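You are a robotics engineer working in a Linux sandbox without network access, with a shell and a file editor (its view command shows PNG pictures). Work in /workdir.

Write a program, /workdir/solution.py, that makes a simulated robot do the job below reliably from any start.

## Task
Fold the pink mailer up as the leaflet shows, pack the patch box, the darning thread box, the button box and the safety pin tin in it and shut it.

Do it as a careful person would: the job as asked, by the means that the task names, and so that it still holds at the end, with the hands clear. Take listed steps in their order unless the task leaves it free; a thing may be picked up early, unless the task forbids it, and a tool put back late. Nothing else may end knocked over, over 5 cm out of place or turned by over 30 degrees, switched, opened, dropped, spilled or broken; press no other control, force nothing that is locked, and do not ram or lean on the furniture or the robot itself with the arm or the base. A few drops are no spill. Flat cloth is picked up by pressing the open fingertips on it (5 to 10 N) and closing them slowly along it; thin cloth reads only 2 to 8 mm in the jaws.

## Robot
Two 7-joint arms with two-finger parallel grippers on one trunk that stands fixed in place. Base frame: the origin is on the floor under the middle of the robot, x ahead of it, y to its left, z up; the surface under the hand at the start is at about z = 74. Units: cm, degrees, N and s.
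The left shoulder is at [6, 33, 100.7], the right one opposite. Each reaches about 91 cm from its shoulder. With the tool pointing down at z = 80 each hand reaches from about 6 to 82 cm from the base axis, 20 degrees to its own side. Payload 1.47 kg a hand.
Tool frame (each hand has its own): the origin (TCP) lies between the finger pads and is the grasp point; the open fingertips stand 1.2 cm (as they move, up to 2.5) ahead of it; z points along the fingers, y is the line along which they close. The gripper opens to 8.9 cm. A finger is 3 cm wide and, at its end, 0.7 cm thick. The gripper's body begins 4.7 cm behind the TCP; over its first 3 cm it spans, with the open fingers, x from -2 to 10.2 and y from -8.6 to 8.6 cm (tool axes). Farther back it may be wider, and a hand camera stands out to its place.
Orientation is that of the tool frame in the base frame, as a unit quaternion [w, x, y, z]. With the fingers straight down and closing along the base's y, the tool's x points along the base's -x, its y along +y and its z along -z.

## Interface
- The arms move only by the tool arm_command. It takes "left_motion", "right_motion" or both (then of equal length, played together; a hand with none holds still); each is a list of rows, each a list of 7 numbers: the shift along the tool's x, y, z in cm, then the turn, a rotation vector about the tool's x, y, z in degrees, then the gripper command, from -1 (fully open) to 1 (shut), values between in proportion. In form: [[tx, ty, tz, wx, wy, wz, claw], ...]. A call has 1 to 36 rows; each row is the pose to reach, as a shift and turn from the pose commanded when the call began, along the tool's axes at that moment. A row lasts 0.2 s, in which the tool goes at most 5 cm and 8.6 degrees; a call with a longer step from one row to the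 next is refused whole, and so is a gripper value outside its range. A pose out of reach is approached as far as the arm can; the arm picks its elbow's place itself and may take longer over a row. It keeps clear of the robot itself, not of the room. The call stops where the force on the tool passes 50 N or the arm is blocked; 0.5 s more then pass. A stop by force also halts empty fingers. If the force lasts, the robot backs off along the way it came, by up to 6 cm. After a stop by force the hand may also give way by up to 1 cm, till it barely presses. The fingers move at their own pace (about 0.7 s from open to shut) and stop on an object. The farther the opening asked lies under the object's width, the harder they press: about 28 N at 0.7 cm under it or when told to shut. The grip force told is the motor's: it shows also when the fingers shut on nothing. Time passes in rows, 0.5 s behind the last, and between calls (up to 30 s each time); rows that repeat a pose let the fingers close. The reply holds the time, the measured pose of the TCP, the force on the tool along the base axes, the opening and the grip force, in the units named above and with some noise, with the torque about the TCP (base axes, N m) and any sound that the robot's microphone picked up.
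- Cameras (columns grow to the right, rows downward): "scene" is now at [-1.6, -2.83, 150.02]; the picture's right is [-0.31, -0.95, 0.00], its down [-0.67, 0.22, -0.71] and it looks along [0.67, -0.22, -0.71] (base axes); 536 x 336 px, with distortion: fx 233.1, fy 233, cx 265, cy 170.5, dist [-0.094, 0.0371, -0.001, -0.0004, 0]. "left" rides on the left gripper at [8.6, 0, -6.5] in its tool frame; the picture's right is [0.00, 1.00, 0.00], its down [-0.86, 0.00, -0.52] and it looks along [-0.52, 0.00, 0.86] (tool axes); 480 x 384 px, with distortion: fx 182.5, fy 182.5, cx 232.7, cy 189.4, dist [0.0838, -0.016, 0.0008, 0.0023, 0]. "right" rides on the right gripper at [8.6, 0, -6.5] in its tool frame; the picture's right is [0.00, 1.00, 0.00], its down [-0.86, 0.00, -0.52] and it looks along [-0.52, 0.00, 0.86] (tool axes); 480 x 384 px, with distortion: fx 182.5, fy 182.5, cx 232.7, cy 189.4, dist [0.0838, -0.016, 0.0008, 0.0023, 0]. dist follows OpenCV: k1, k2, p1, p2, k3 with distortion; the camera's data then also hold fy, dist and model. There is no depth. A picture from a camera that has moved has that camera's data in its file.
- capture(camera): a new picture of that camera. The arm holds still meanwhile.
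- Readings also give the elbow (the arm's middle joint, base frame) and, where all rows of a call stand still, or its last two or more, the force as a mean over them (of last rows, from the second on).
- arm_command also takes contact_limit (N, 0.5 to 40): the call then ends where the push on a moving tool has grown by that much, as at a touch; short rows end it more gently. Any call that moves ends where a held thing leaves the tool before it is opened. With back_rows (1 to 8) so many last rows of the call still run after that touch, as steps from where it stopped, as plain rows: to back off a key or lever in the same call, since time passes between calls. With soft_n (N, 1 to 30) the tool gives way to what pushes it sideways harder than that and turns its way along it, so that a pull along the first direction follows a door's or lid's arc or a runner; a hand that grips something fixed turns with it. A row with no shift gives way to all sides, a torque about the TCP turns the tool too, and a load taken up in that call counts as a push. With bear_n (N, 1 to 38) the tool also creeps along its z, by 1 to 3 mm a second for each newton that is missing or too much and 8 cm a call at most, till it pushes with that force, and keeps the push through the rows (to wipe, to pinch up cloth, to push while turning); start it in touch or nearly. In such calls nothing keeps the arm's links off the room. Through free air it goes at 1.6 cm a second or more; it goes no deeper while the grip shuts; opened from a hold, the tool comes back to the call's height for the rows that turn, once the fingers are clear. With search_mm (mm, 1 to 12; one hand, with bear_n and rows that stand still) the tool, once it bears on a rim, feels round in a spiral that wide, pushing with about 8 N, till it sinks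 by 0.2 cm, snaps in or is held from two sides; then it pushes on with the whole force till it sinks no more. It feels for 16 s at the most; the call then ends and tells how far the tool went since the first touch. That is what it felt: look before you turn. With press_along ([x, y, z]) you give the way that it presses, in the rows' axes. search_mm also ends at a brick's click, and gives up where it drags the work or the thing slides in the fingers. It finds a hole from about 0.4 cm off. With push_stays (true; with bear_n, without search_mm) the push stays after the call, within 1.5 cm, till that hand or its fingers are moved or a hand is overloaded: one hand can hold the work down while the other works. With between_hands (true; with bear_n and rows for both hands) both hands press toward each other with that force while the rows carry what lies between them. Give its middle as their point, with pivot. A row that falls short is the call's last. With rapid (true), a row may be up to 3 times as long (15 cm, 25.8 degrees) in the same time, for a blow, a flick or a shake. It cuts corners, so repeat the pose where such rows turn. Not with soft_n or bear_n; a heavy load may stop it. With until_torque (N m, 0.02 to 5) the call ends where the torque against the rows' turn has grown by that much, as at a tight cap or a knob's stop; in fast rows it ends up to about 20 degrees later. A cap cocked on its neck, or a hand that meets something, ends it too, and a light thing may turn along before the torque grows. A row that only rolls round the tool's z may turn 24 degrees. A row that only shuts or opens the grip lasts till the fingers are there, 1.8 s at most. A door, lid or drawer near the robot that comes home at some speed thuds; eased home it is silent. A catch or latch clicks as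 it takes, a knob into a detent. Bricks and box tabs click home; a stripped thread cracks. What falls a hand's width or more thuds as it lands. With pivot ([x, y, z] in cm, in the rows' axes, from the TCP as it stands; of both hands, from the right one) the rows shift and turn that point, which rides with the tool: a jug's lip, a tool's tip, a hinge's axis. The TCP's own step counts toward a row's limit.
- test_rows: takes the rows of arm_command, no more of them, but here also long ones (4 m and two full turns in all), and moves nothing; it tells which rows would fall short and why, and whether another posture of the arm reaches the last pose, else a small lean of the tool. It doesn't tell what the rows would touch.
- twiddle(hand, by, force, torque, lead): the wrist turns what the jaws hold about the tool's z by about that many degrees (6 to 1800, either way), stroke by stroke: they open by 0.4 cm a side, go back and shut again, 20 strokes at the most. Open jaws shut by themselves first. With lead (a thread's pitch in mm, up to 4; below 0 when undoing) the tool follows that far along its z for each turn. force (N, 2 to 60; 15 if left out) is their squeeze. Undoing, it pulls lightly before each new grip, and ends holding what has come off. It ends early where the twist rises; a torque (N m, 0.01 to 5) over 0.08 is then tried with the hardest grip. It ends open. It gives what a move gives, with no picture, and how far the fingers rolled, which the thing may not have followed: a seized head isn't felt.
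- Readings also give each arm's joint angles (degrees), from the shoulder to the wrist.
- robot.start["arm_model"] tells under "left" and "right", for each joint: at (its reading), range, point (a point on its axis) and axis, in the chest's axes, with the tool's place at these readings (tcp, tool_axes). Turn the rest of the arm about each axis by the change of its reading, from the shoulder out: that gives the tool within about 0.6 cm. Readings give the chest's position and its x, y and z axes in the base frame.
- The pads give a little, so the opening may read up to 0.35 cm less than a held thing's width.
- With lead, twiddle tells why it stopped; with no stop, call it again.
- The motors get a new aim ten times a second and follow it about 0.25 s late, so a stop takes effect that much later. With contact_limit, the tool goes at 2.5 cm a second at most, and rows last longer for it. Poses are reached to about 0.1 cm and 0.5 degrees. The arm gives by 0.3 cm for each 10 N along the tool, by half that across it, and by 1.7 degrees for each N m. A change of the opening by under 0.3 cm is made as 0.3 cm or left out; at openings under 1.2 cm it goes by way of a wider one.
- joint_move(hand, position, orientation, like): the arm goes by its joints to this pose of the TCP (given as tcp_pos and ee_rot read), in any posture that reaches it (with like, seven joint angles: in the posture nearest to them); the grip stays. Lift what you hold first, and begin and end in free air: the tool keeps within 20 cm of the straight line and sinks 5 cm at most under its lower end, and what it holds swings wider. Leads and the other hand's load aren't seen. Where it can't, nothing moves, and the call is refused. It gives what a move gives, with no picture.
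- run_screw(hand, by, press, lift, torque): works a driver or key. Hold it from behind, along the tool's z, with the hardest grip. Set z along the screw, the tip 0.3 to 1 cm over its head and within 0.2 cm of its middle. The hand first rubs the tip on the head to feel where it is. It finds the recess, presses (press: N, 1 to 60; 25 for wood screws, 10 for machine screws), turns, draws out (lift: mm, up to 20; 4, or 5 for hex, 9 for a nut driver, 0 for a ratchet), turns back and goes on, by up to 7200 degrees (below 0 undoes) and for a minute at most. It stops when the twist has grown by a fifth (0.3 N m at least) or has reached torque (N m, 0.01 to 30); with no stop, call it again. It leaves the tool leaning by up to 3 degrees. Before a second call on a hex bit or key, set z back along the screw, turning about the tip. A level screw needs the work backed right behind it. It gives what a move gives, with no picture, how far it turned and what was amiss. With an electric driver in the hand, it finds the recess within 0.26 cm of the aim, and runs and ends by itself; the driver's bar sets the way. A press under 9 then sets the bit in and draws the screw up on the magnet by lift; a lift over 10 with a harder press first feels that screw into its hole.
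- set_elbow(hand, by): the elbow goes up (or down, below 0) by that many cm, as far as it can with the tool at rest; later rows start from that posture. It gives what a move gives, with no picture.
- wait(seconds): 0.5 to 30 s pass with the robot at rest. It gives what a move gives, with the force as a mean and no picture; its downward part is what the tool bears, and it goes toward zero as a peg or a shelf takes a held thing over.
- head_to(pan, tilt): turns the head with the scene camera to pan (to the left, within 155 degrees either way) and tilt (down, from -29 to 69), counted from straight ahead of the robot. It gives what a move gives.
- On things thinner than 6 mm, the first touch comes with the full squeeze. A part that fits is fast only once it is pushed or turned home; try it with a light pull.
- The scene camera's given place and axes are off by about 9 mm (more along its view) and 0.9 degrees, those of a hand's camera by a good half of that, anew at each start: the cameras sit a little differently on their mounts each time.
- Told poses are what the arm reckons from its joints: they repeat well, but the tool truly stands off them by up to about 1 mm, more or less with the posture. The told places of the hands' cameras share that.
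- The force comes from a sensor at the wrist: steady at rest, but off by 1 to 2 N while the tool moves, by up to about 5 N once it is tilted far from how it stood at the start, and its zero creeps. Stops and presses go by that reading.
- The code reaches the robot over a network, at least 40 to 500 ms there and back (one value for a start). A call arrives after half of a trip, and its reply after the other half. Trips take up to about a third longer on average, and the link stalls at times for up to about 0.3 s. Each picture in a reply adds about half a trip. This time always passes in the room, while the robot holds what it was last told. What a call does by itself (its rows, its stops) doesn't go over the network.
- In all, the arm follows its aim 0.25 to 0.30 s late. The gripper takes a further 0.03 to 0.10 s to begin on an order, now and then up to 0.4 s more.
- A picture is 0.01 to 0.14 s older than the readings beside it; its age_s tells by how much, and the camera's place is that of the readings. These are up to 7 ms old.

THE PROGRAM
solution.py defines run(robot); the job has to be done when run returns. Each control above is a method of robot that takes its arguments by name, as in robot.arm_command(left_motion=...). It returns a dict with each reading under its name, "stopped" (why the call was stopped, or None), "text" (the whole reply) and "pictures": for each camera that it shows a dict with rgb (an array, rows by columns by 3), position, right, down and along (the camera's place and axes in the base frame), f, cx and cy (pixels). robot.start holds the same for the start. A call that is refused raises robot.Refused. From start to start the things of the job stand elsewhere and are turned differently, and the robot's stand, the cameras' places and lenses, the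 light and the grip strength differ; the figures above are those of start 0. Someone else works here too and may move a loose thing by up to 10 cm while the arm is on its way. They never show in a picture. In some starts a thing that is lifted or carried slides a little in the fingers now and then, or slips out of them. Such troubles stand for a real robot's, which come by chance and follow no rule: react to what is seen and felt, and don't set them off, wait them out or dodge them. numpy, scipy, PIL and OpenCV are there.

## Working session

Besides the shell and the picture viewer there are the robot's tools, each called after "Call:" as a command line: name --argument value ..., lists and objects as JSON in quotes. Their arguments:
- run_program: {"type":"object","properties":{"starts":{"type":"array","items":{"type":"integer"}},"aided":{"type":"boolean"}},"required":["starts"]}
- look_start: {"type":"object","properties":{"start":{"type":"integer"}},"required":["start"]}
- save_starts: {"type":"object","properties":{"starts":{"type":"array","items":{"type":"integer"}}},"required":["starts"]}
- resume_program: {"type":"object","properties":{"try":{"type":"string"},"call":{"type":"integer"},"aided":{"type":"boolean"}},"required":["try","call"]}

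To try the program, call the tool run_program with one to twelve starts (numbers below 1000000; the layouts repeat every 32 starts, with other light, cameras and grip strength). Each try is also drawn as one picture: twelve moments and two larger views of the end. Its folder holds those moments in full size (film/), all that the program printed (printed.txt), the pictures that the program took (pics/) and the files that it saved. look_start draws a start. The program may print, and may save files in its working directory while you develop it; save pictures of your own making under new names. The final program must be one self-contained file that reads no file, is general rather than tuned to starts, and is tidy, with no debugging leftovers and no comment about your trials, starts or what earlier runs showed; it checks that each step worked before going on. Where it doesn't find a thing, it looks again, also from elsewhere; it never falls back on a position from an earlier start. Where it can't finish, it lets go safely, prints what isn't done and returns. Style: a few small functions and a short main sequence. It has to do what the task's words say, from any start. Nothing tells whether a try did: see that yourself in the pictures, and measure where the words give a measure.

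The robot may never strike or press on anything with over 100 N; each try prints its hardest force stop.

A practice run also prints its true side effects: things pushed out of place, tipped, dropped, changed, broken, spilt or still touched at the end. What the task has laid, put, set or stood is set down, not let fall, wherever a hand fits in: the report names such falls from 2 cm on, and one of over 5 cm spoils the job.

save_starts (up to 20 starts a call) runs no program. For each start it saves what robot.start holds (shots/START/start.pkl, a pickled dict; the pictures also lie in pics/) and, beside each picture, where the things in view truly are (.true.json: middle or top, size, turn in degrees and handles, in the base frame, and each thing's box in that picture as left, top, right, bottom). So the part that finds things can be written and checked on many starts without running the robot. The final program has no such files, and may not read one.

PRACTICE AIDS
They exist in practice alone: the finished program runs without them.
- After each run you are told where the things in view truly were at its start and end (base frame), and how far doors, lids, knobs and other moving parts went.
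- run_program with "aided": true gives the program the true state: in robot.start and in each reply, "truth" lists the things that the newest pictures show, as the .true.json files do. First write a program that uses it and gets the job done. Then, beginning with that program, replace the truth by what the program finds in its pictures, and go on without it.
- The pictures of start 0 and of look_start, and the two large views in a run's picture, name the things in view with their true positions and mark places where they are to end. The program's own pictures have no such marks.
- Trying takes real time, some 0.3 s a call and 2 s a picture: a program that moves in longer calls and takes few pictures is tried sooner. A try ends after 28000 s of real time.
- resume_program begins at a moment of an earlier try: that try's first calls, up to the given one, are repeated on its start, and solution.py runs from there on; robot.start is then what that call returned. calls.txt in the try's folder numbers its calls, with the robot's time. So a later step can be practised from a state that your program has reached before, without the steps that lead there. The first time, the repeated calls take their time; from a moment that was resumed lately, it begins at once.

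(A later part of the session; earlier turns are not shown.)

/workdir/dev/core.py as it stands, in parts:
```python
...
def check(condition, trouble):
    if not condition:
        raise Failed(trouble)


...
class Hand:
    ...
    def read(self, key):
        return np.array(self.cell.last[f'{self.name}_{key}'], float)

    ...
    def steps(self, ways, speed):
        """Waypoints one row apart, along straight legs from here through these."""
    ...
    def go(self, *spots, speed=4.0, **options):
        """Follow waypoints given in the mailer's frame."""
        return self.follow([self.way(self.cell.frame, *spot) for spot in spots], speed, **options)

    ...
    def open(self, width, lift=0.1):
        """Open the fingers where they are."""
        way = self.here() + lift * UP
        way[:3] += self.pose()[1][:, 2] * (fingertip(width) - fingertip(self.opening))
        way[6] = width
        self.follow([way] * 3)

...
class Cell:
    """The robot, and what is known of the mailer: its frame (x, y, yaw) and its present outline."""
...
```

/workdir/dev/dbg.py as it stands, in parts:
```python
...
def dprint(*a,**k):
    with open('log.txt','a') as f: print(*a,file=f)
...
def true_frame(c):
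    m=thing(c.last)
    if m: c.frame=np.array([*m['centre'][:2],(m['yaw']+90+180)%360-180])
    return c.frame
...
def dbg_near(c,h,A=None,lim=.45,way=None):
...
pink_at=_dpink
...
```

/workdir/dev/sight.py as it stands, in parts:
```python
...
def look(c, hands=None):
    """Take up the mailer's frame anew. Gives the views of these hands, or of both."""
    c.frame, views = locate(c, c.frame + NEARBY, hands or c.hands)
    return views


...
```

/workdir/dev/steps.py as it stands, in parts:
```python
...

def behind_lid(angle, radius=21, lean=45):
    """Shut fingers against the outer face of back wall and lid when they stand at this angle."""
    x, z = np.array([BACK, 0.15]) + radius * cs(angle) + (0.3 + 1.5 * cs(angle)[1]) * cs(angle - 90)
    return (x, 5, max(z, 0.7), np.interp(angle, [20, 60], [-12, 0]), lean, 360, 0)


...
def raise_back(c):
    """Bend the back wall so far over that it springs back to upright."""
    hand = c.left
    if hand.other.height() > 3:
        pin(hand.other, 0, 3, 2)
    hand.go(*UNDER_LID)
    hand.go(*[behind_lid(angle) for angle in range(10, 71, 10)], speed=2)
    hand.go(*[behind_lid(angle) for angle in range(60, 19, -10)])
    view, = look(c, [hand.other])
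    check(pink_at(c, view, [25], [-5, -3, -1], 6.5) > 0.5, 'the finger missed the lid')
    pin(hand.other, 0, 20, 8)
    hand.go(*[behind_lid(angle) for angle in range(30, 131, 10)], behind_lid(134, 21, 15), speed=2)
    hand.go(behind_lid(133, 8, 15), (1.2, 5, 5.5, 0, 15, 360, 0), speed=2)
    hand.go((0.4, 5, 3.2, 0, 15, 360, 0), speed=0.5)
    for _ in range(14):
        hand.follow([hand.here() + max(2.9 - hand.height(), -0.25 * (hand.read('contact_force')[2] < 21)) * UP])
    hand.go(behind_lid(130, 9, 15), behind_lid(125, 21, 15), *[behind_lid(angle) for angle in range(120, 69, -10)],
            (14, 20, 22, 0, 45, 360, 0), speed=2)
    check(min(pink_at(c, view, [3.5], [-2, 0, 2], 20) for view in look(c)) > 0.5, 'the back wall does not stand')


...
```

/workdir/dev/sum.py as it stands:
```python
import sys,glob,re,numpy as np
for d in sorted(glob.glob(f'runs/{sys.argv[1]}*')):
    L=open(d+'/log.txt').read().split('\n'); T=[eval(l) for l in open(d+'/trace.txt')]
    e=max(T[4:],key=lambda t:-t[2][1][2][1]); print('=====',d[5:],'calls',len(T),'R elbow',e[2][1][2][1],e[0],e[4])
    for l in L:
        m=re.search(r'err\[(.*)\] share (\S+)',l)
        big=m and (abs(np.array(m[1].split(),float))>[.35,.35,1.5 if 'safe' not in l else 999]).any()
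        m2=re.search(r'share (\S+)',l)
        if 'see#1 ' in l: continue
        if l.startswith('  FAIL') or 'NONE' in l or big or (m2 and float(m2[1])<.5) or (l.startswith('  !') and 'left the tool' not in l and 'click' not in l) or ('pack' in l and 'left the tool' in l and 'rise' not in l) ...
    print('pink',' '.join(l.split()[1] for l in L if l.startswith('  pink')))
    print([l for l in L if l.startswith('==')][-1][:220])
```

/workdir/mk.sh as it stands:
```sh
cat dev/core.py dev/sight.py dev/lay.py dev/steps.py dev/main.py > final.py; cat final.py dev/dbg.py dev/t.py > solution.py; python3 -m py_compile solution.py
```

Call:
run_program --starts '[21,7]' --aided true

```text
start 21: the program ran to its end; ended at 285 s after 148 calls; force stops 0; side effects: none; picture: runs/054_start21/film.png
truly, at the start (base frame, cm): pink mailer middle [51.8, -10.0, 74.1], turned -90.0 degrees; patch box middle [63.7, 21.0, 74.8], turned 4.0 degrees; pink mailer inside top [52.2, -10.0, 74.3], turned -90.0 degrees; darning thread box middle [50.2, -44.9, 74.8], turned -98.0 degrees; button box middle [45.7, 22.4, 74.8], turned 156.0 degrees; safety pin tin middle [60.5, -39.3, 74.8], turned 83.0 degrees; pink mailer right inner wall middle [51.8, -31.5, 74.1], turned to 0.0 degrees (shut 90.0, open 0.0); pink mailer right wall top middle [51.8, -27.4, 74.1], turned to 0.0 degrees (shut 90.0, open 0.0); pink mailer right outer wall middle [51.8, -23.2, 74.1], turned to -0.0 degrees (shut 90.0, open 0.0); pink mailer right front ear middle [43.0, -21.3, 74.1], turned to -0.0 degrees (shut 90.0, open 0.0); pink mailer left front ear middle [42.9, 1.3, 74.1], turned to -0.0 degrees (shut 90.0, open 0.0); pink mailer right back ear middle [60.7, -21.3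, 74.1], turned to 0.0 degrees (shut 90.0, open 0.0); pink mailer left outer wall middle [51.8, 3.2, 74.1], turned to -0.0 degrees (shut 90.0, open 0.0); pink mailer left wall top middle [51.8, 7.4, 74.1], turned to 0.0 degrees (shut 90.0, open 0.0); pink mailer left inner wall middle [51.8, 11.5, 74.1], turned to 0.0 degrees (shut 90.0, open 0.0); pink mailer front wall middle [42.8, -10.0, 74.1], turned to -0.0 degrees (shut 90.0, open 0.0)
truly, at the end (base frame, cm): pink mailer middle [61.2, 8.9, 74.1], turned -52.0 degrees; patch box middle [64.3, 21.7, 74.8], turned -1.0 degrees; pink mailer inside top [61.5, 9.1, 74.3], turned -52.0 degrees; darning thread box middle [50.2, -44.9, 74.8], turned -98.0 degrees; button box middle [42.7, 29.5, 74.8], turned -140.0 degrees; safety pin tin middle [60.5, -39.3, 74.8], turned 83.0 degrees; pink mailer left lid wing middle [54.7, 17.8, 85.5], turned to 0.1 degrees (shut 90.0, open 0.0); pink mailer left inner wall middle [48.0, 25.8, 74.2], turned to -0.0 degrees (shut 90.0, open 0.0); pink mailer left wall top middle [50.5, 22.6, 74.2], turned to -0.0 degrees (shut 90.0, open 0.0); pink mailer left back ear middle [58.7, 20.9, 78.0], turned to -30.3 degrees (shut 90.0, open 0.0); pink mailer left outer wall middle [53.1, 19.3, 74.2], turned to 0.0 degrees (shut 90.0, open 0.0); pink mailer left front ear middle [47.4, 12.4, 75.2], turned to 0.1 degrees (shut 90.0, open 0.0); pink mailer tuck flap middle [57.3, 5.9, 92.2], turned to -0.5 degrees (shut 90.0, open 0.0); pink mailer lid middle [61.4, 9.1, 85.6], turned to 25.1 degrees (shut 90.0, open 0.0); pink mailer right front ear middle [61.3, -5.4, 75.2], turned to 1.0 degrees (shut 90.0, open 0.0); pink mailer right lid wing middle [68.3, 0.4, 85.4], turned to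 1.6 degrees (shut 90.0, open 0.0)
truly, parts that move: pink mailer right inner wall turns from 90 (shut) to 0 (open) degrees: 0 at the start, 0 to 1.7 on the way, 0.4 at the end; pink mailer right wall top turns from 90 (shut) to 0 (open) degrees: 0 at the start, -0.9 to 3 on the way, -0.4 at the end; pink mailer right outer wall turns from 90 (shut) to 0 (open) degrees: -0 at the start, -0 to 6.8 on the way, 0 at the end; pink mailer right front ear turns from 90 (shut) to 0 (open) degrees: -0 at the start, -2.1 to 1.2 on the way, 1 at the end; pink mailer left front ear turns from 90 (shut) to 0 (open) degrees: -0 at the start, -0.1 to 0.1 on the way, 0.1 at the end; pink mailer right back ear turns from 90 (shut) to 0 (open) degrees: 0 at the start, -46.4 to 0.2 on the way, -30.3 at the end; pink mailer left outer wall turns from 90 (shut) to 0 (open) degrees: -0 at the start, -0 to 3.2 on the way, 0 at the end; pink mailer left wall top turns from 90 (shut) to 0 (open) degrees: 0 at the start, -0.1 to 0.1 on the way, -0 at the end
Trouble trying to raise the back wall: the back wall does not stand.
Trouble trying to raise the back wall: the finger missed the lid.
Trouble trying to raise the back wall: the finger missed the lid.
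Trouble trying to raise the back wall: the finger missed the lid.
Not done: raise the back wall; raise the front wall; fold the left ears; fold the right ears; fold and latch the left side; fold and latch the right side; pack the patch box; pack the darning thread box; pack the button box; pack the safety pin tin; fold the left wing; fold the right wing; fold the tuck flap; shut the lid

start 7: the program ran to its end; ended at 281 s after 119 calls; force stops 1, the hardest at 50 N; side effects: none; picture: runs/054_start7/film.png
truly, at the start (base frame, cm): pink mailer middle [56.8, 2.1, 74.1], turned -89.0 degrees; patch box middle [67.0, 30.9, 74.8], turned 92.0 degrees; pink mailer inside top [57.2, 2.1, 74.3], turned -89.0 degrees; darning thread box middle [57.6, -36.7, 74.8], turned 86.0 degrees; button box middle [55.1, 35.6, 74.8], turned 15.0 degrees; safety pin tin middle [68.9, -39.7, 74.8], turned 98.0 degrees; pink mailer right front ear middle [48.0, -9.3, 74.1], turned to -0.0 degrees (shut 90.0, open 0.0); pink mailer right wall top middle [56.9, -15.3, 74.1], turned to 0.0 degrees (shut 90.0, open 0.0); pink mailer right outer wall middle [56.9, -11.1, 74.1], turned to -0.0 degrees (shut 90.0, open 0.0); pink mailer right inner wall middle [57.0, -19.4, 74.1], turned to 0.0 degrees (shut 90.0, open 0.0); pink mailer front wall middle [47.8, 2.0, 74.1], turned to -0.0 degrees (shut 90.0, open 0.0); pink mailer left front ear middle [47.8, 13.3, 74.1], turned to -0.0 degrees (shut 90.0, open 0.0); pink mailer right back ear middle [65.7, -9.1, 74.1], turned to 0.0 degrees (shut 90.0, open 0.0); pink mailer left wall top middle [56.6, 19.5, 74.1], turned to 0.0 degrees (shut 90.0, open 0.0); pink mailer left outer wall middle [56.6,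 15.3, 74.1], turned to -0.0 degrees (shut 90.0, open 0.0); pink mailer left inner wall middle [56.5, 23.6, 74.1], turned to 0.0 degrees (shut 90.0, open 0.0)
truly, at the end (base frame, cm): pink mailer middle [49.8, -5.9, 74.1], turned -85.0 degrees; patch box middle [67.1, 31.0, 74.8], turned 93.0 degrees; pink mailer inside top [50.2, -5.9, 74.3], turned -85.0 degrees; darning thread box middle [57.6, -36.7, 74.8], turned 86.0 degrees; button box middle [55.1, 35.6, 74.8], turned 15.0 degrees; safety pin tin middle [68.9, -39.7, 74.8], turned 98.0 degrees; pink mailer right lid wing middle [60.9, -16.0, 85.7], turned to 1.1 degrees (shut 90.0, open 0.0); pink mailer left lid wing middle [59.0, 6.0, 85.7], turned to 0.1 degrees (shut 90.0, open 0.0); pink mailer left inner wall middle [47.9, 15.4, 74.2], turned to 0.3 degrees (shut 90.0, open 0.0); pink mailer right inner wall middle [51.7, -27.3, 74.2], turned to 0.1 degrees (shut 90.0, open 0.0); pink mailer right wall top middle [51.4, -23.3, 74.2], turned to -0.1 degrees (shut 90.0, open 0.0); pink mailer left wall top middle [48.3, 11.4, 74.2], turned to 0.3 degrees (shut 90.0, open 0.0); pink mailer right back ear middle [57.5, -16.6, 77.5], turned to -0.7 degrees (shut 90.0, open 0.0); pink mailer left back ear middle [55.5, 5.9, 77.5], turned to -1.2 degrees (shut 90.0, open 0.0); pink mailer right outer wall middle [51.0, -19.1, 74.2], turned to 0.0 degrees (shut 90.0, open 0.0); pink mailer left outer wall middle [48.6, 7.2, 74.1], turned to -0.0 degrees (shut 90.0, open 0.0)
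truly, parts that move: pink mailer right front ear turns from 90 (shut) to 0 (open) degrees: -0 at the start, -0 to 1.3 on the way, 1.2 at the end; pink mailer right wall top turns from 90 (shut) to 0 (open) degrees: 0 at the start, -0.5 to 3.5 on the way, -0.1 at the end; pink mailer right outer wall turns from 90 (shut) to 0 (open) degrees: -0 at the start, -0 to 7 on the way, 0 at the end; pink mailer right inner wall turns from 90 (shut) to 0 (open) degrees: 0 at the start, 0 to 1.7 on the way, 0.1 at the end; pink mailer front wall turns from 90 (shut) to 0 (open) degrees: -0 at the start, -0 to 78.5 on the way, 29.4 at the end; pink mailer left front ear turns from 90 (shut) to 0 (open) degrees: -0 at the start, -0 to -0 on the way, 0 at the end; pink mailer right back ear turns from 90 (shut) to 0 (open) degrees: 0 at the start, -9.1 to 0.2 on the way, -0.7 at the end; pink mailer left wall top turns from 90 (shut) to 0 (open) degrees: 0 at the start, 0 to 0.4 on the way, 0.3 at the end
Trouble trying to raise the back wall: stopped in row 3 (right hand): the force on the tool passed its limit at 50 N (the readings are from after the stop); the commanded pose is now the measured one.
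Trouble trying to raise the back wall: the finger missed the lid.
Trouble trying to raise the back wall: the finger missed the lid.
Trouble trying to raise the back wall: the finger missed the lid.
Not done: raise the back wall; raise the front wall; fold the left ears; fold the right ears; fold and latch the left side; fold and latch the right side; pack the patch box; pack the darning thread box; pack the button box; pack the safety pin tin; fold the left wing; fold the right wing; fold the tuck flap; shut the lid
```

```bash
cd /workdir && python3 dev/sum.py 054
```

```text
===== 054_start21 calls 147 R elbow -40.7 144 park<locate
  see#72 pink [ 46.6 -10.4  -4.6] err[ 0.09 -0.01  0.43] share 0.42 locate<look
  FAIL#100 the back wall does not stand
  FAIL#113 the finger missed the lid
  FAIL#129 the finger missed the lid
  FAIL#145 the finger missed the lid
pink 1.00 0.00 0.00 0.00 0.00 0.00
== 147 raise the back wall False LbE=-30 RbE=-30 RlG=2 bW=103 fW=16 l=25
===== 054_start7 calls 119 R elbow -35.61 101 park<locate
  see#64 pink [51.5 -3.2 -2.4] err[ 0.24  0.14 -0.44] share 0.48 locate<look
  !70 raise_back stopped in row 3 (right hand): the force on the tool passed its limit at 50 N (the readings are from after the stop)
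  FAIL#70 stopped in row 3 (right hand): the force on the tool passed its limit at 50 N (the readings are from after the stop); the commanded pose is 
  FAIL#87 the finger missed the lid
  FAIL#102 the finger missed the lid
  FAIL#117 the finger missed the lid
pink 1.00 0.00 0.00 0.00
== 119 raise the back wall False bW=66 fW=29
```

```bash
cd /workdir && for s in 21 7; do awk '/^>> .* raise the back/{f=1} f{print} /FAIL/{if(f) exit}' runs/054_start$s/log.txt | grep -v "park\|left the tool" | cut -c1-130 | awk 'NR>1' | head -$((s==21?27:13)); echo; done
```

```text
#66 raise_back L[26.3  5.3  0.7] F[0.7 4.1 0.1]  dM[ 0.3 -0.1 -1.4] tilt0
#67 raise_back L[13.7  4.6 19.3] F[ 0.2  0.1 -0.7] T=3 bW=68 l=9 dM[ 0.5 -0.3 -2.4] tilt0
#68 raise_back L[25.3  5.   6.5] F[ 0.1  0.3 -0.7] bW=28 l=1 dM[ 0.5 -0.3 -2.4] tilt0
  see#72 pink [ 46.6 -10.4  -4.6] err[ 0.09 -0.01  0.43] share 0.42 locate<look
  pink#72 1.00 raise_back
#73 pin<raise_back R[ -0. -20.  10.] F[ 0.   0.  -0.4] 
#74 pin<raise_back R[  0.1 -20.    1.6] F[0.1 0.3 0. ] 
#75 press<pin R[  0.2 -19.9   0.9] F[-5.2  2.5 30.7] w8.48 
#76 press<pin R[  0.1 -19.9   0.9] F[-2.2  0.5 31. ] w8.51 
#77 raise_back L[-8.5  5.1 16.2] F[0.  2.1 1.4] RWt=3 RbE=-9 RiW=2 RoW=7 l=8 dM[-0.1 -0.2 -0.4] tilt11
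#78 raise_back L[1.5 4.9 5.8] F[ 0.5 -0.1  4. ] LbE=-3 RWt=-1 RbE=-2 RoW=-0 bW=137 l=3 dM[ 0.4 -0.2 -1.4] tilt0
#79 raise_back L[0.9 4.9 4.6] F[-1.5  3.7 25.2] LbE=-16 RbE=-16 bW=145 dM[ 0.4 -0.2 -1.4] tilt0
#80 raise_back L[0.7 4.9 4.3] F[-2.9  3.2 20.4] LbE=-25 RbE=-25 bW=148 dM[ 0.4 -0.2 -1.4] tilt0
#81 raise_back L[0.6 4.9 4.1] F[-5.6  4.3 22.3] LbE=-31 RbE=-31 bW=150 dM[ 0.4 -0.2 -1.4] tilt0
#82 raise_back L[0.4 4.9 3.9] F[-5.8  3.8 19.9] LbE=-38 RbE=-38 dM[ 0.4 -0.2 -1.4] tilt0
#83 raise_back L[0.3 4.9 3.6] F[-8.   4.6 20.6] LbE=-46 RbE=-46 bW=154 dM[ 0.4 -0.2 -1.4] tilt0
#84 raise_back L[0.6 4.8 3.1] F[-1.1  0.2 13. ] LbE=-58 bW=157 fW=32 dM[ 0.4 -0.2 -1.4] tilt0
#85 raise_back L[0.5 4.8 2.7] F[-1.9 -0.6 11.3] LbE=-69 bW=160 dM[ 0.4 -0.2 -1.4] tilt0
#86 raise_back L[0.5 4.8 2.7] F[-0.2 -1.4  8.9] LbE=-72 dM[ 0.4 -0.2 -1.4] tilt0
#87 raise_back L[0.5 4.8 2.8] F[ 1.3 -2.5  6.3]  dM[ 0.4 -0.2 -1.4] tilt0
#88 raise_back L[0.5 4.8 2.8] F[ 1.4 -2.8  5.6]  dM[ 0.4 -0.2 -1.4] tilt0
#89 raise_back L[0.5 4.8 2.9] F[ 2.1 -2.9  4.5]  dM[ 0.4 -0.2 -1.4] tilt0
#90 raise_back L[0.5 4.8 2.9] F[ 2.  -2.8  4.5] LbE=-70 dM[ 0.4 -0.2 -1.4] tilt0
#91 raise_back L[0.5 4.8 2.9] F[ 1.9 -2.   4.5]  dM[ 0.4 -0.2 -1.4] tilt0
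#92 raise_back L[0.5 4.8 2.9] F[ 1.8 -2.   4.4]  dM[ 0.4 -0.2 -1.4] tilt0
#93 raise_back L[0.5 4.8 2.9] F[ 1.9 -1.9  4.4]  dM[ 0.4 -0.2 -1.4] tilt0
#94 raise_back L[13.9 20.1 21.7] F[-0.2 -0.1 -0.2] RbE=-39 bW=98 dM[ 0.4 -0.2 -1.4] tilt0

#58 raise_back L[26.1  5.1  0.6] F[-0.5  1.   1.8]  dM[ 0.2 -0.2 -2. ] tilt0
#59 raise_back L[13.9  4.9 19.3] F[1.1 0.2 0. ] T=3 bW=66 l=9 dM[ 0.2 -0.2 -2. ] tilt0
#60 raise_back L[25.2  5.   6.5] F[ 0.2  0.5 -0.3] bW=28 l=1 dM[ 0.2 -0.3 -2. ] tilt0
  see#64 pink [51.5 -3.2 -2.4] err[ 0.24  0.14 -0.44] share 0.48 locate<look
  pink#64 1.00 raise_back
#65 pin<raise_back R[ -0.  -19.9  10. ] F[-0.9 -0.5 -0.2] 
#66 pin<raise_back R[  0.  -20.    1.7] F[-0.9 -0.5  0. ] 
#67 press<pin R[  0.2 -19.9   1. ] F[-7.4  0.1 32.5] w8.41 
#68 press<pin R[  0.  -19.9   1. ] F[-3.7  1.7 33.1] w8.41 
#69 raise_back L[-8.5  5.1 16.2] F[-0.1  2.9  1.7] RWt=4 RbE=-9 RiW=2 RoW=7 l=8 dM[-0.3 -0.5  0.4] tilt12
#70 raise_back L[-6.8  5.6 14.9] F[ 1.1 -0.8 -0.2] RWt=-0 RbE=-1 RiW=0 RoW=-0 T=1 l=4 dM[-0.8 -2.3  7.4] tilt0
  !70 raise_back stopped in row 3 (right hand): the force on the tool passed its limit at 50 N (the readings are from after the st
  FAIL#70 stopped in row 3 (right hand): the force on the tool passed its limit at 50 N (the readings are from after the stop); th
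```

```bash
cd /workdir && cat >> dev/dbg.py <<'E'
def resumed(robot,frame=None,openings=None,outline=None,mounts=None):
    c=Cell(robot)
    for h,o in zip(c.hands,openings or (None,None)):
        if o is not None: h.opening=o
    if frame is None: true_frame(c)
    else: c.frame=np.array(frame,float)
    if outline is not None: c.outline=outline
    for k,m in zip(('left','right'),mounts or ()): c.mounts[k][:]=m
    return c
E
cat > dev/t.py <<'E'
def run(robot):
    c=resumed(robot,(51.5,-3.2,-2.4),(0,8)); hand=c.left
    for a in range(30,131,10):
        hand.go(behind_lid(a),speed=2); dprint('   ',a,dbg_near(c,hand))
    hand.go(behind_lid(134,21,15),speed=2)
E
sh mk.sh
```

```text
(no output)
```

Call:
resume_program --try "054_start7" --call 68 --aided true

```text
start 7: the program ran to its end; ended at 181 s after 12 calls; force stops 0; side effects: kit mailer flap is still touched; kit mailer right inner is still touched; picture: runs/055_start7/film.png
truly, at the start (base frame, cm): pink mailer middle [56.8, 2.1, 74.1], turned -89.0 degrees; patch box middle [67.0, 30.9, 74.8], turned 92.0 degrees; pink mailer inside top [57.2, 2.1, 74.3], turned -89.0 degrees; darning thread box middle [57.6, -36.7, 74.8], turned 86.0 degrees; button box middle [55.1, 35.6, 74.8], turned 15.0 degrees; safety pin tin middle [68.9, -39.7, 74.8], turned 98.0 degrees; pink mailer right front ear middle [48.0, -9.3, 74.1], turned to -0.0 degrees (shut 90.0, open 0.0); pink mailer right wall top middle [56.9, -15.3, 74.1], turned to 0.0 degrees (shut 90.0, open 0.0); pink mailer right outer wall middle [56.9, -11.1, 74.1], turned to -0.0 degrees (shut 90.0, open 0.0); pink mailer right inner wall middle [57.0, -19.4, 74.1], turned to 0.0 degrees (shut 90.0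, open 0.0); pink mailer front wall middle [47.8, 2.0, 74.1], turned to -0.0 degrees (shut 90.0, open 0.0); pink mailer left front ear middle [47.8, 13.3, 74.1], turned to -0.0 degrees (shut 90.0, open 0.0); pink mailer right back ear middle [65.7, -9.1, 74.1], turned to 0.0 degrees (shut 90.0, open 0.0); pink mailer left wall top middle [56.6, 19.5, 74.1], turned to 0.0 degrees (shut 90.0, open 0.0); pink mailer left outer wall middle [56.6, 15.3, 74.1], turned to -0.0 degrees (shut 90.0, open 0.0); pink mailer left inner wall middle [56.5, 23.6, 74.1], turned to 0.0 degrees (shut 90.0, open 0.0)
truly, at the end (base frame, cm): pink mailer middle [51.2, -3.3, 74.2], turned -92.0 degrees; patch box middle [67.1, 31.0, 74.8], turned 93.0 degrees; pink mailer inside top [51.6, -3.3, 74.3], turned -92.0 degrees; darning thread box middle [57.6, -36.7, 74.8], turned 86.0 degrees; button box middle [55.1, 35.6, 74.8], turned 15.0 degrees; safety pin tin middle [68.9, -39.7, 74.8], turned 98.0 degrees; pink mailer right inner wall middle [50.4, -24.8, 74.1], turned to 1.0 degrees (shut 90.0, open 0.0); pink mailer right wall top middle [50.6, -20.7, 74.1], turned to -0.9 degrees (shut 90.0, open 0.0); pink mailer tuck flap middle [41.9, -3.0, 89.5], turned to 1.4 degrees (shut 90.0, open 0.0); pink mailer right outer wall middle [50.7, -16.5, 74.2], turned to -0.0 degrees (shut 90.0, open 0.0); pink mailer right back ear middle [53.6, -14.7, 77.0], turned to -1.1 degrees (shut 90.0, open 0.0); pink mailer left lid wing middle [48.5, 7.8, 83.5], turned to 0.1 degrees (shut 90.0, open 0.0); pink mailer lid middle [47.9, -3.2, 83.6], turned to 5.7 degrees (shut 90.0, open 0.0); pink mailer right front ear middle [42.7, -14.3, 76.4], turned to 0.0 degrees (shut 90.0, open 0.0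); pink mailer right lid wing middle [47.6, -14.2, 83.5], turned to 0.1 degrees (shut 90.0, open 0.0); pink mailer left front ear middle [43.6, 8.3, 76.4], turned to 0.0 degrees (shut 90.0, open 0.0)
truly, parts that move: pink mailer right front ear turns from 90 (shut) to 0 (open) degrees: -0 at the start, -0 to -0 on the way, 0 at the end; pink mailer right wall top turns from 90 (shut) to 0 (open) degrees: 0 at the start, -1 to 2 on the way, -0.9 at the end; pink mailer right outer wall turns from 90 (shut) to 0 (open) degrees: -0 at the start, -0 to 4.3 on the way, -0 at the end; pink mailer right inner wall turns from 90 (shut) to 0 (open) degrees: 0 at the start, 0 to 1.9 on the way, 1 at the end; pink mailer front wall turns from 90 (shut) to 0 (open) degrees: -0 at the start, -0 to 78.5 on the way, 38 at the end; pink mailer left front ear turns from 90 (shut) to 0 (open) degrees: -0 at the start, -0 to -0 on the way, 0 at the end; pink mailer right back ear turns from 90 (shut) to 0 (open) degrees: 0 at the start, -1.1 to 0.2 on the way, -1.1 at the end; pink mailer left wall top turns from 90 (shut) to 0 (open) degrees: 0 at the start, 0 to 0 on the way, 0 at the end
```

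```bash
cd /workdir && cut -c1-140 runs/055*/log.txt
```

```text
#1  L[23.9  5.   9.7] F[0.1 0.6 0. ] RoW=4 dM[-0.2 -0.2  0.4] tilt6
    30 []
#2  L[22.1  5.  12.7] F[ 0.4  0.3 -0.1] l=2 dM[-0.2 -0.2  0.4] tilt6
    40 []
#3  L[19.8  5.1 15.4] F[0.5 0.6 0. ] RWt=2 l=4 dM[-0.2 -0.2  0.4] tilt6
    50 []
#4  L[17.   4.9 17.4] F[ 0.9  0.3 -0.4] RiW=2 RoW=3 dM[-0.2 -0.2  0.4] tilt6
    60 []
#5  L[14.   5.  19.3] F[1.1 0.4 0.1] l=6 dM[-0.2 -0.2  0.4] tilt6
    70 []
#6  L[10.5  5.  20.6] F[1.3 0.7 0.2]  dM[-0.3 -0.2  0.4] tilt6
    80 []
#7  L[ 7.   5.1 21.1] F[ 0.7  0.2 -0.3]  dM[-0.3 -0.2  0.4] tilt6
    90 []
#8  L[ 3.3  5.  21.1] F[0.9 0.4 0.1]  dM[-0.3 -0.1  0.4] tilt4
    100 []
#9  L[-0.5  5.  20.5] F[1.1 0.4 0.4] RWt=-1 RoW=0 dM[-0.3 -0.1  0.4] tilt0
    110 []
#10  L[-3.9  5.  19.2] F[0.8 0.  0.6]  dM[-0.3 -0.1  0.4] tilt0
    120 []
#11  L[-7.2  5.  17.2] F[0.5 0.  0.6]  dM[-0.3 -0.1  0.4] tilt0
    130 []
#12  L[-8.5  5.1 16.2] F[0.8 0.3 0.5]  dM[-0.3 -0.1  0.4] tilt0
```

```bash
cd /workdir && python3 - <<'E'
s=open('dev/steps.py').read()
s=s.replace("def behind_lid(angle, radius=21, lean=45):","def behind_lid(angle, radius=21):")
s=s.replace("    return (x, 5, max(z, 0.7), np.interp(angle, [20, 60], [-12, 0]), lean, 360, 0)","""    return (x, np.interp(angle, [20, 50], [5, 3]), max(z, 0.7),
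            np.interp(angle, [10, 40], [-12, 0]), np.interp(angle, [75, 115], [45, 15]), 360, 0)""")
s=s.replace("behind_lid(134, 21, 15), speed=2)\n    hand.go(behind_lid(133, 8, 15), (1.2","behind_lid(134), speed=2)\n    hand.go(behind_lid(133, 8), (1.2")
s=s.replace("""    hand.go(behind_lid(130, 9, 15), behind_lid(125, 21, 15), *[behind_lid(angle) for angle in range(120, 69, -10)],
            (14, 20, 22, 0, 45, 360, 0), speed=2)
    check(min(pink_at(c, view, [3.5], [-2, 0, 2], 20) for view in look(c)) > 0.5, 'the back wall does not stand')
""","""    hand.go(behind_lid(130, 9), *[behind_lid(angle) for angle in range(125, 69, -11)], (14, 20, 22, 0, 45, 360, 0), speed=2)
    check(min(pink_at(c, view, [17, 18], [0], 0) for view in look(c)) < 0.6, 'the back wall does not stand')
""")
open('dev/steps.py','w').write(s)
E
: > dev/t.py; sh mk.sh
```

```text
(no output)
```

Call:
run_program --starts '[21,7]' --aided true

```text
start 21: the program ran to its end; ended at 220 s after 113 calls; force stops 0; side effects: none; picture: runs/056_start21/film.png
truly, at the start (base frame, cm): pink mailer middle [51.8, -10.0, 74.1], turned -90.0 degrees; patch box middle [63.7, 21.0, 74.8], turned 4.0 degrees; pink mailer inside top [52.2, -10.0, 74.3], turned -90.0 degrees; darning thread box middle [50.2, -44.9, 74.8], turned -98.0 degrees; button box middle [45.7, 22.4, 74.8], turned 156.0 degrees; safety pin tin middle [60.5, -39.3, 74.8], turned 83.0 degrees; pink mailer right inner wall middle [51.8, -31.5, 74.1], turned to 0.0 degrees (shut 90.0, open 0.0); pink mailer right wall top middle [51.8, -27.4, 74.1], turned to 0.0 degrees (shut 90.0, open 0.0); pink mailer right outer wall middle [51.8, -23.2, 74.1], turned to -0.0 degrees (shut 90.0, open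 0.0); pink mailer right front ear middle [43.0, -21.3, 74.1], turned to -0.0 degrees (shut 90.0, open 0.0); pink mailer left front ear middle [42.9, 1.3, 74.1], turned to -0.0 degrees (shut 90.0, open 0.0); pink mailer right back ear middle [60.7, -21.3, 74.1], turned to 0.0 degrees (shut 90.0, open 0.0); pink mailer left outer wall middle [51.8, 3.2, 74.1], turned to -0.0 degrees (shut 90.0, open 0.0); pink mailer left wall top middle [51.8, 7.4, 74.1], turned to 0.0 degrees (shut 90.0, open 0.0); pink mailer left inner wall middle [51.8, 11.5, 74.1], turned to 0.0 degrees (shut 90.0, open 0.0); pink mailer front wall middle [42.8, -10.0, 74.1], turned to -0.0 degrees (shut 90.0, open 0.0)
truly, at the end (base frame, cm): pink mailer middle [48.4, -11.8, 76.7], turned -108.0 degrees; patch box middle [63.7, 21.0, 74.8], turned 4.0 degrees; pink mailer inside top [48.8, -11.9, 76.6], turned -108.0 degrees; darning thread box middle [50.2, -44.9, 74.8], turned -98.0 degrees; button box middle [45.7, 22.4, 74.8], turned 156.0 degrees; safety pin tin middle [60.5, -39.3, 74.8], turned 83.0 degrees; pink mailer right inner wall middle [41.8, -32.2, 76.7], turned to -0.1 degrees (shut 90.0, open 0.0); pink mailer left inner wall middle [54.9, 8.7, 76.7], turned to -0.1 degrees (shut 90.0, open 0.0); pink mailer left front ear middle [46.0, 0.8, 82.5], turned to 0.0 degrees (shut 90.0, open 0.0); pink mailer right wall top middle [43.1, -28.4, 76.7], turned to -0.1 degrees (shut 90.0, open 0.0); pink mailer right front ear middle [39.1, -20.7, 82.5], turned to 0.0 degrees (shut 90.0, open 0.0); pink mailer left wall top middle [53.6, 4.8, 76.7], turned to -0.3 degrees (shut 90.0, open 0.0); pink mailer right outer wall middle [44.3, -24.4, 76.7], turned to 0.1 degrees (shut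 90.0, open 0.0); pink mailer left outer wall middle [52.4, 0.8, 76.7], turned to 0.2 degrees (shut 90.0, open 0.0); pink mailer right back ear middle [52.7, -25.0, 74.2], turned to 0.1 degrees (shut 90.0, open 0.0); pink mailer left back ear middle [59.6, -3.5, 74.2], turned to 0.1 degrees (shut 90.0, open 0.0)
truly, parts that move: pink mailer right inner wall turns from 90 (shut) to 0 (open) degrees: 0 at the start, -0.1 to 0 on the way, -0.1 at the end; pink mailer right wall top turns from 90 (shut) to 0 (open) degrees: 0 at the start, -0.1 to 0.1 on the way, -0.1 at the end; pink mailer right outer wall turns from 90 (shut) to 0 (open) degrees: -0 at the start, -0 to 3.9 on the way, 0.1 at the end; pink mailer right front ear turns from 90 (shut) to 0 (open) degrees: -0 at the start, -0 to -0 on the way, 0 at the end; pink mailer left front ear turns from 90 (shut) to 0 (open) degrees: -0 at the start, -0 to -0 on the way, 0 at the end; pink mailer right back ear turns from 90 (shut) to 0 (open) degrees: 0 at the start, 0 to 0.2 on the way, 0.1 at the end; pink mailer left outer wall turns from 90 (shut) to 0 (open) degrees: -0 at the start, -0 to 3.4 on the way, 0.2 at the end; pink mailer left wall top turns from 90 (shut) to 0 (open) degrees: 0 at the start, -0.3 to 0 on the way, -0.3 at the end
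Trouble trying to raise the back wall: the finger missed the lid.
Trouble trying to raise the back wall: the left hand fell short.
Trouble trying to raise the back wall: the left hand fell short.
Trouble trying to raise the back wall: the left hand fell short.
Not done: raise the back wall; raise the front wall; fold the left ears; fold the right ears; fold and latch the left side; fold and latch the right side; pack the patch box; pack the darning thread box; pack the button box; pack the safety pin tin; fold the left wing; fold the right wing; fold the tuck flap; shut the lid

start 7: the program ran to its end; ended at 237 s after 103 calls; force stops 0; side effects: none; picture: runs/056_start7/film.png
truly, at the start (base frame, cm): pink mailer middle [56.8, 2.1, 74.1], turned -89.0 degrees; patch box middle [67.0, 30.9, 74.8], turned 92.0 degrees; pink mailer inside top [57.2, 2.1, 74.3], turned -89.0 degrees; darning thread box middle [57.6, -36.7, 74.8], turned 86.0 degrees; button box middle [55.1, 35.6, 74.8], turned 15.0 degrees; safety pin tin middle [68.9, -39.7, 74.8], turned 98.0 degrees; pink mailer right front ear middle [48.0, -9.3, 74.1], turned to -0.0 degrees (shut 90.0, open 0.0); pink mailer right wall top middle [56.9, -15.3, 74.1], turned to 0.0 degrees (shut 90.0, open 0.0); pink mailer right outer wall middle [56.9, -11.1, 74.1], turned to -0.0 degrees (shut 90.0, open 0.0); pink mailer right inner wall middle [57.0, -19.4, 74.1], turned to 0.0 degrees (shut 90.0, open 0.0); pink mailer front wall middle [47.8, 2.0, 74.1], turned to -0.0 degrees (shut 90.0, open 0.0); pink mailer left front ear middle [47.8, 13.3, 74.1], turned to -0.0 degrees (shut 90.0, open 0.0); pink mailer right back ear middle [65.7, -9.1, 74.1], turned to 0.0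 degrees (shut 90.0, open 0.0); pink mailer left wall top middle [56.6, 19.5, 74.1], turned to 0.0 degrees (shut 90.0, open 0.0); pink mailer left outer wall middle [56.6, 15.3, 74.1], turned to -0.0 degrees (shut 90.0, open 0.0); pink mailer left inner wall middle [56.5, 23.6, 74.1], turned to 0.0 degrees (shut 90.0, open 0.0)
truly, at the end (base frame, cm): pink mailer middle [52.1, -4.6, 76.4], turned -100.0 degrees; patch box middle [67.0, 31.0, 74.8], turned 93.0 degrees; pink mailer inside top [52.5, -4.7, 76.4], turned -100.0 degrees; darning thread box middle [57.6, -36.7, 74.8], turned 86.0 degrees; button box middle [55.1, 35.6, 74.8], turned 15.0 degrees; safety pin tin middle [68.9, -39.7, 74.8], turned 98.0 degrees; pink mailer right inner wall middle [48.5, -25.8, 76.4], turned to -0.0 degrees (shut 90.0, open 0.0); pink mailer left inner wall middle [55.6, 16.5, 76.4], turned to -0.1 degrees (shut 90.0, open 0.0); pink mailer right front ear middle [44.0, -14.7, 81.9], turned to 0.0 degrees (shut 90.0, open 0.0); pink mailer right wall top middle [49.2, -21.8, 76.4], turned to 0.0 degrees (shut 90.0, open 0.0); pink mailer left wall top middle [55.0, 12.5, 76.4], turned to -0.2 degrees (shut 90.0, open 0.0); pink mailer left front ear middle [47.7, 7.5, 81.9], turned to 0.0 degrees (shut 90.0, open 0.0); pink mailer right outer wall middle [49.9, -17.6, 76.4], turned to 0.0 degrees (shut 90.0, open 0.0); pink mailer left outer wall middle [54.3, 8.4, 76.4], turned to 0.1 degrees (shut 90.0, open 0.0); pink mailer right back ear middle [58.4, -17.1, 74.2], turned to 0.1 degrees (shut 90.0, open 0.0); pink mailer left back ear middle [62.2, 5.1, 74.2], turned to 0.1 degrees (shut 90.0, open 0.0)
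truly, parts that move: pink mailer right front ear turns from 90 (shut) to 0 (open) degrees: -0 at the start, -0 to -0 on the way, 0 at the end; pink mailer right wall top turns from 90 (shut) to 0 (open) degrees: 0 at the start, 0 to 0 on the way, 0 at the end; pink mailer right outer wall turns from 90 (shut) to 0 (open) degrees: -0 at the start, -0 to 3.9 on the way, 0 at the end; pink mailer right inner wall turns from 90 (shut) to 0 (open) degrees: 0 at the start, -0.1 to 0 on the way, -0 at the end; pink mailer front wall turns from 90 (shut) to 0 (open) degrees: -0 at the start, -0.1 to 80 on the way, 38 at the end; pink mailer left front ear turns from 90 (shut) to 0 (open) degrees: -0 at the start, -0 to -0 on the way, 0 at the end; pink mailer right back ear turns from 90 (shut) to 0 (open) degrees: 0 at the start, 0 to 0.2 on the way, 0.1 at the end; pink mailer left wall top turns from 90 (shut) to 0 (open) degrees: 0 at the start, -0.3 to 0 on the way, -0.2 at the end
Trouble trying to raise the back wall: the finger missed the lid.
Trouble trying to raise the back wall: the left hand fell short.
Trouble trying to raise the back wall: the left hand fell short.
Trouble trying to raise the back wall: the left hand fell short.
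Not done: raise the back wall; raise the front wall; fold the left ears; fold the right ears; fold and latch the left side; fold and latch the right side; pack the patch box; pack the darning thread box; pack the button box; pack the safety pin tin; fold the left wing; fold the right wing; fold the tuck flap; shut the lid
```

```bash
cd /workdir && python3 dev/sum.py 056
```

```text
===== 056_start21 calls 113 R elbow -37.52 21 survey<lay_square
  see#72 pink [ 46.5 -10.9  -7.3] err[-1.38 -0.03  2.69] share 0.36 locate<look
  FAIL#72 the finger missed the lid
  see#77 pink [ 48.1 -10.9 -11.8] err[ 0.2  -0.03 -1.84] share 0.46 locate<look
  !82 raise_back left hand out of reach, approached as far as the arm can: row 22 (row 22: the arm is stretched; short by 1.4 cm and 0.0 degrees)
  !83 raise_back left hand out of reach, approached as far as the arm can: row 4 (row 4: the arm is stretched; short by 0.8 cm and 1.0 degrees)
  FAIL#83 the left hand fell short
  !84 rise<let_go left hand out of reach, approached as far as the arm can: row 4 (row 4: the arm is stretched; short by 2.2 cm and 0.0 degrees)
  see#90 pink [ 47.7 -11.2 -13.3] err[-0.38  0.03 -0.33] share 0.49 locate<look
  !95 raise_back left hand out of reach, approached as far as the arm can: row 21 (row 21: the arm is stretched; short by 2.4 cm and 0.0 degrees)
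  FAIL#95 the left hand fell short
  !107 raise_back left hand out of reach, approached as far as the arm can: row 22 (row 22: the arm is stretched; short by 0.9 cm and 0.0 degrees)
  !108 raise_back left hand out of reach, approached as far as the arm can: row 4 (row 4: the arm is stretched; short by 1.7 cm and 2.0 degrees)
  FAIL#108 the left hand fell short
  !109 rise<let_go left hand out of reach, approached as far as the arm can: row 4 (row 4: the arm is stretched; short by 1.1 cm and 0.0 degrees)
pink 0.00
== 113 raise the back wall False bW=29 fW=36
===== 056_start7 calls 103 R elbow -35.4 91 park<let_go
  see#64 pink [51.5 -3.9 -4.8] err[-0.95  0.05  2.17] share 0.45 locate<look
  FAIL#64 the finger missed the lid
  !75 raise_back left hand out of reach, approached as far as the arm can: row 5 (row 5: the arm is stretched; short by 1.7 cm and 2.0 degrees)
  FAIL#75 the left hand fell short
  !76 rise<let_go left hand out of reach, approached as far as the arm can: row 4 (row 4: the arm is stretched; short by 3.3 cm and 0.0 degrees)
  !87 raise_back left hand out of reach, approached as far as the arm can: row 17 (row 17: the arm is stretched; short by 0.5 cm and 0.0 degrees)
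  FAIL#87 the left hand fell short
  !88 rise<let_go left hand out of reach, approached as far as the arm can: row 3 (row 3: the arm is stretched; short by 3.0 cm and 0.0 degrees)
  !98 raise_back left hand out of reach, approached as far as the arm can: row 20 (row 20: the arm is stretched; short by 1.1 cm and 0.0 degrees)
  FAIL#98 the left hand fell short
  !99 rise<let_go left hand out of reach, approached as far as the arm can: row 4 (row 4: the arm is stretched; short by 2.4 cm and 0.0 degrees)
pink 0.00
== 103 raise the back wall False bW=25 fW=38
```

```bash
cd /workdir && for s in 21 7; do awk '/^>> .* raise the back/{f=1} f{print} /FAIL/{if(f) exit}' runs/056_start$s/log.txt | grep -v "left the tool" | cut -c1-130 | awk 'NR>1' | head -8; echo; done
```

```text
#66 raise_back L[26.2  5.3  0.6] F[-1.8  4.8  2.6]  dM[ 0.3 -0.  -1.8] tilt0
#67 raise_back L[13.9  2.7 19.2] F[ 0.4 -0.7  0.1] T=3 bW=72 l=8 dM[ 1.3 -0.6 -8.8] tilt0
#68 raise_back L[25.2  5.   6.6] F[-0.3 -0.2 -0.3] bW=29 l=0 dM[ 1.3 -0.6 -8.8] tilt0
#69 rise<park R[-0.4 -3.2  7.7] F[-0.1  0.4  0.1]  dM[ 1.3 -0.6 -8.8] tilt13
#70 rise<park R[ 0.3 -3.4 14. ] F[ 0.2  0.  -0.3] T=1 dM[ 1.9 -0.7 -8.8] tilt30
#71 park<locate JM  dM[ 1.9 -0.7 -8.8] tilt30
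  see#72 pink [ 46.5 -10.9  -7.3] err[-1.38 -0.03  2.69] share 0.36 locate<look
  pink#72 0.00 raise_back

#58 raise_back L[26.1  5.   0.7] F[-1.1  2.9  0.8]  dM[ 0.1 -0.3 -1.1] tilt0
#59 raise_back L[14.   3.  19.3] F[ 1.1 -0.   0. ] T=3 bW=70 l=9 dM[ 0.8 -0.7 -7.1] tilt0
#60 raise_back L[25.2  5.   6.5] F[-0.1  0.4 -0.4] T=1 bW=27 l=0 dM[ 0.8 -0.7 -7.1] tilt0
#61 rise<park R[-0.6 -3.3  7.5] F[-1.  -0.5  0.1]  dM[ 0.7 -0.8 -7.1] tilt12
#62 rise<park R[ 0.3 -3.3 14. ] F[-0.7 -0.3 -0.2]  dM[ 1.2 -0.9 -7.1] tilt28
#63 park<locate JM  dM[ 1.2 -0.9 -7.1] tilt28
  see#64 pink [51.5 -3.9 -4.8] err[-0.95  0.05  2.17] share 0.45 locate<look
  pink#64 0.00 raise_back
```

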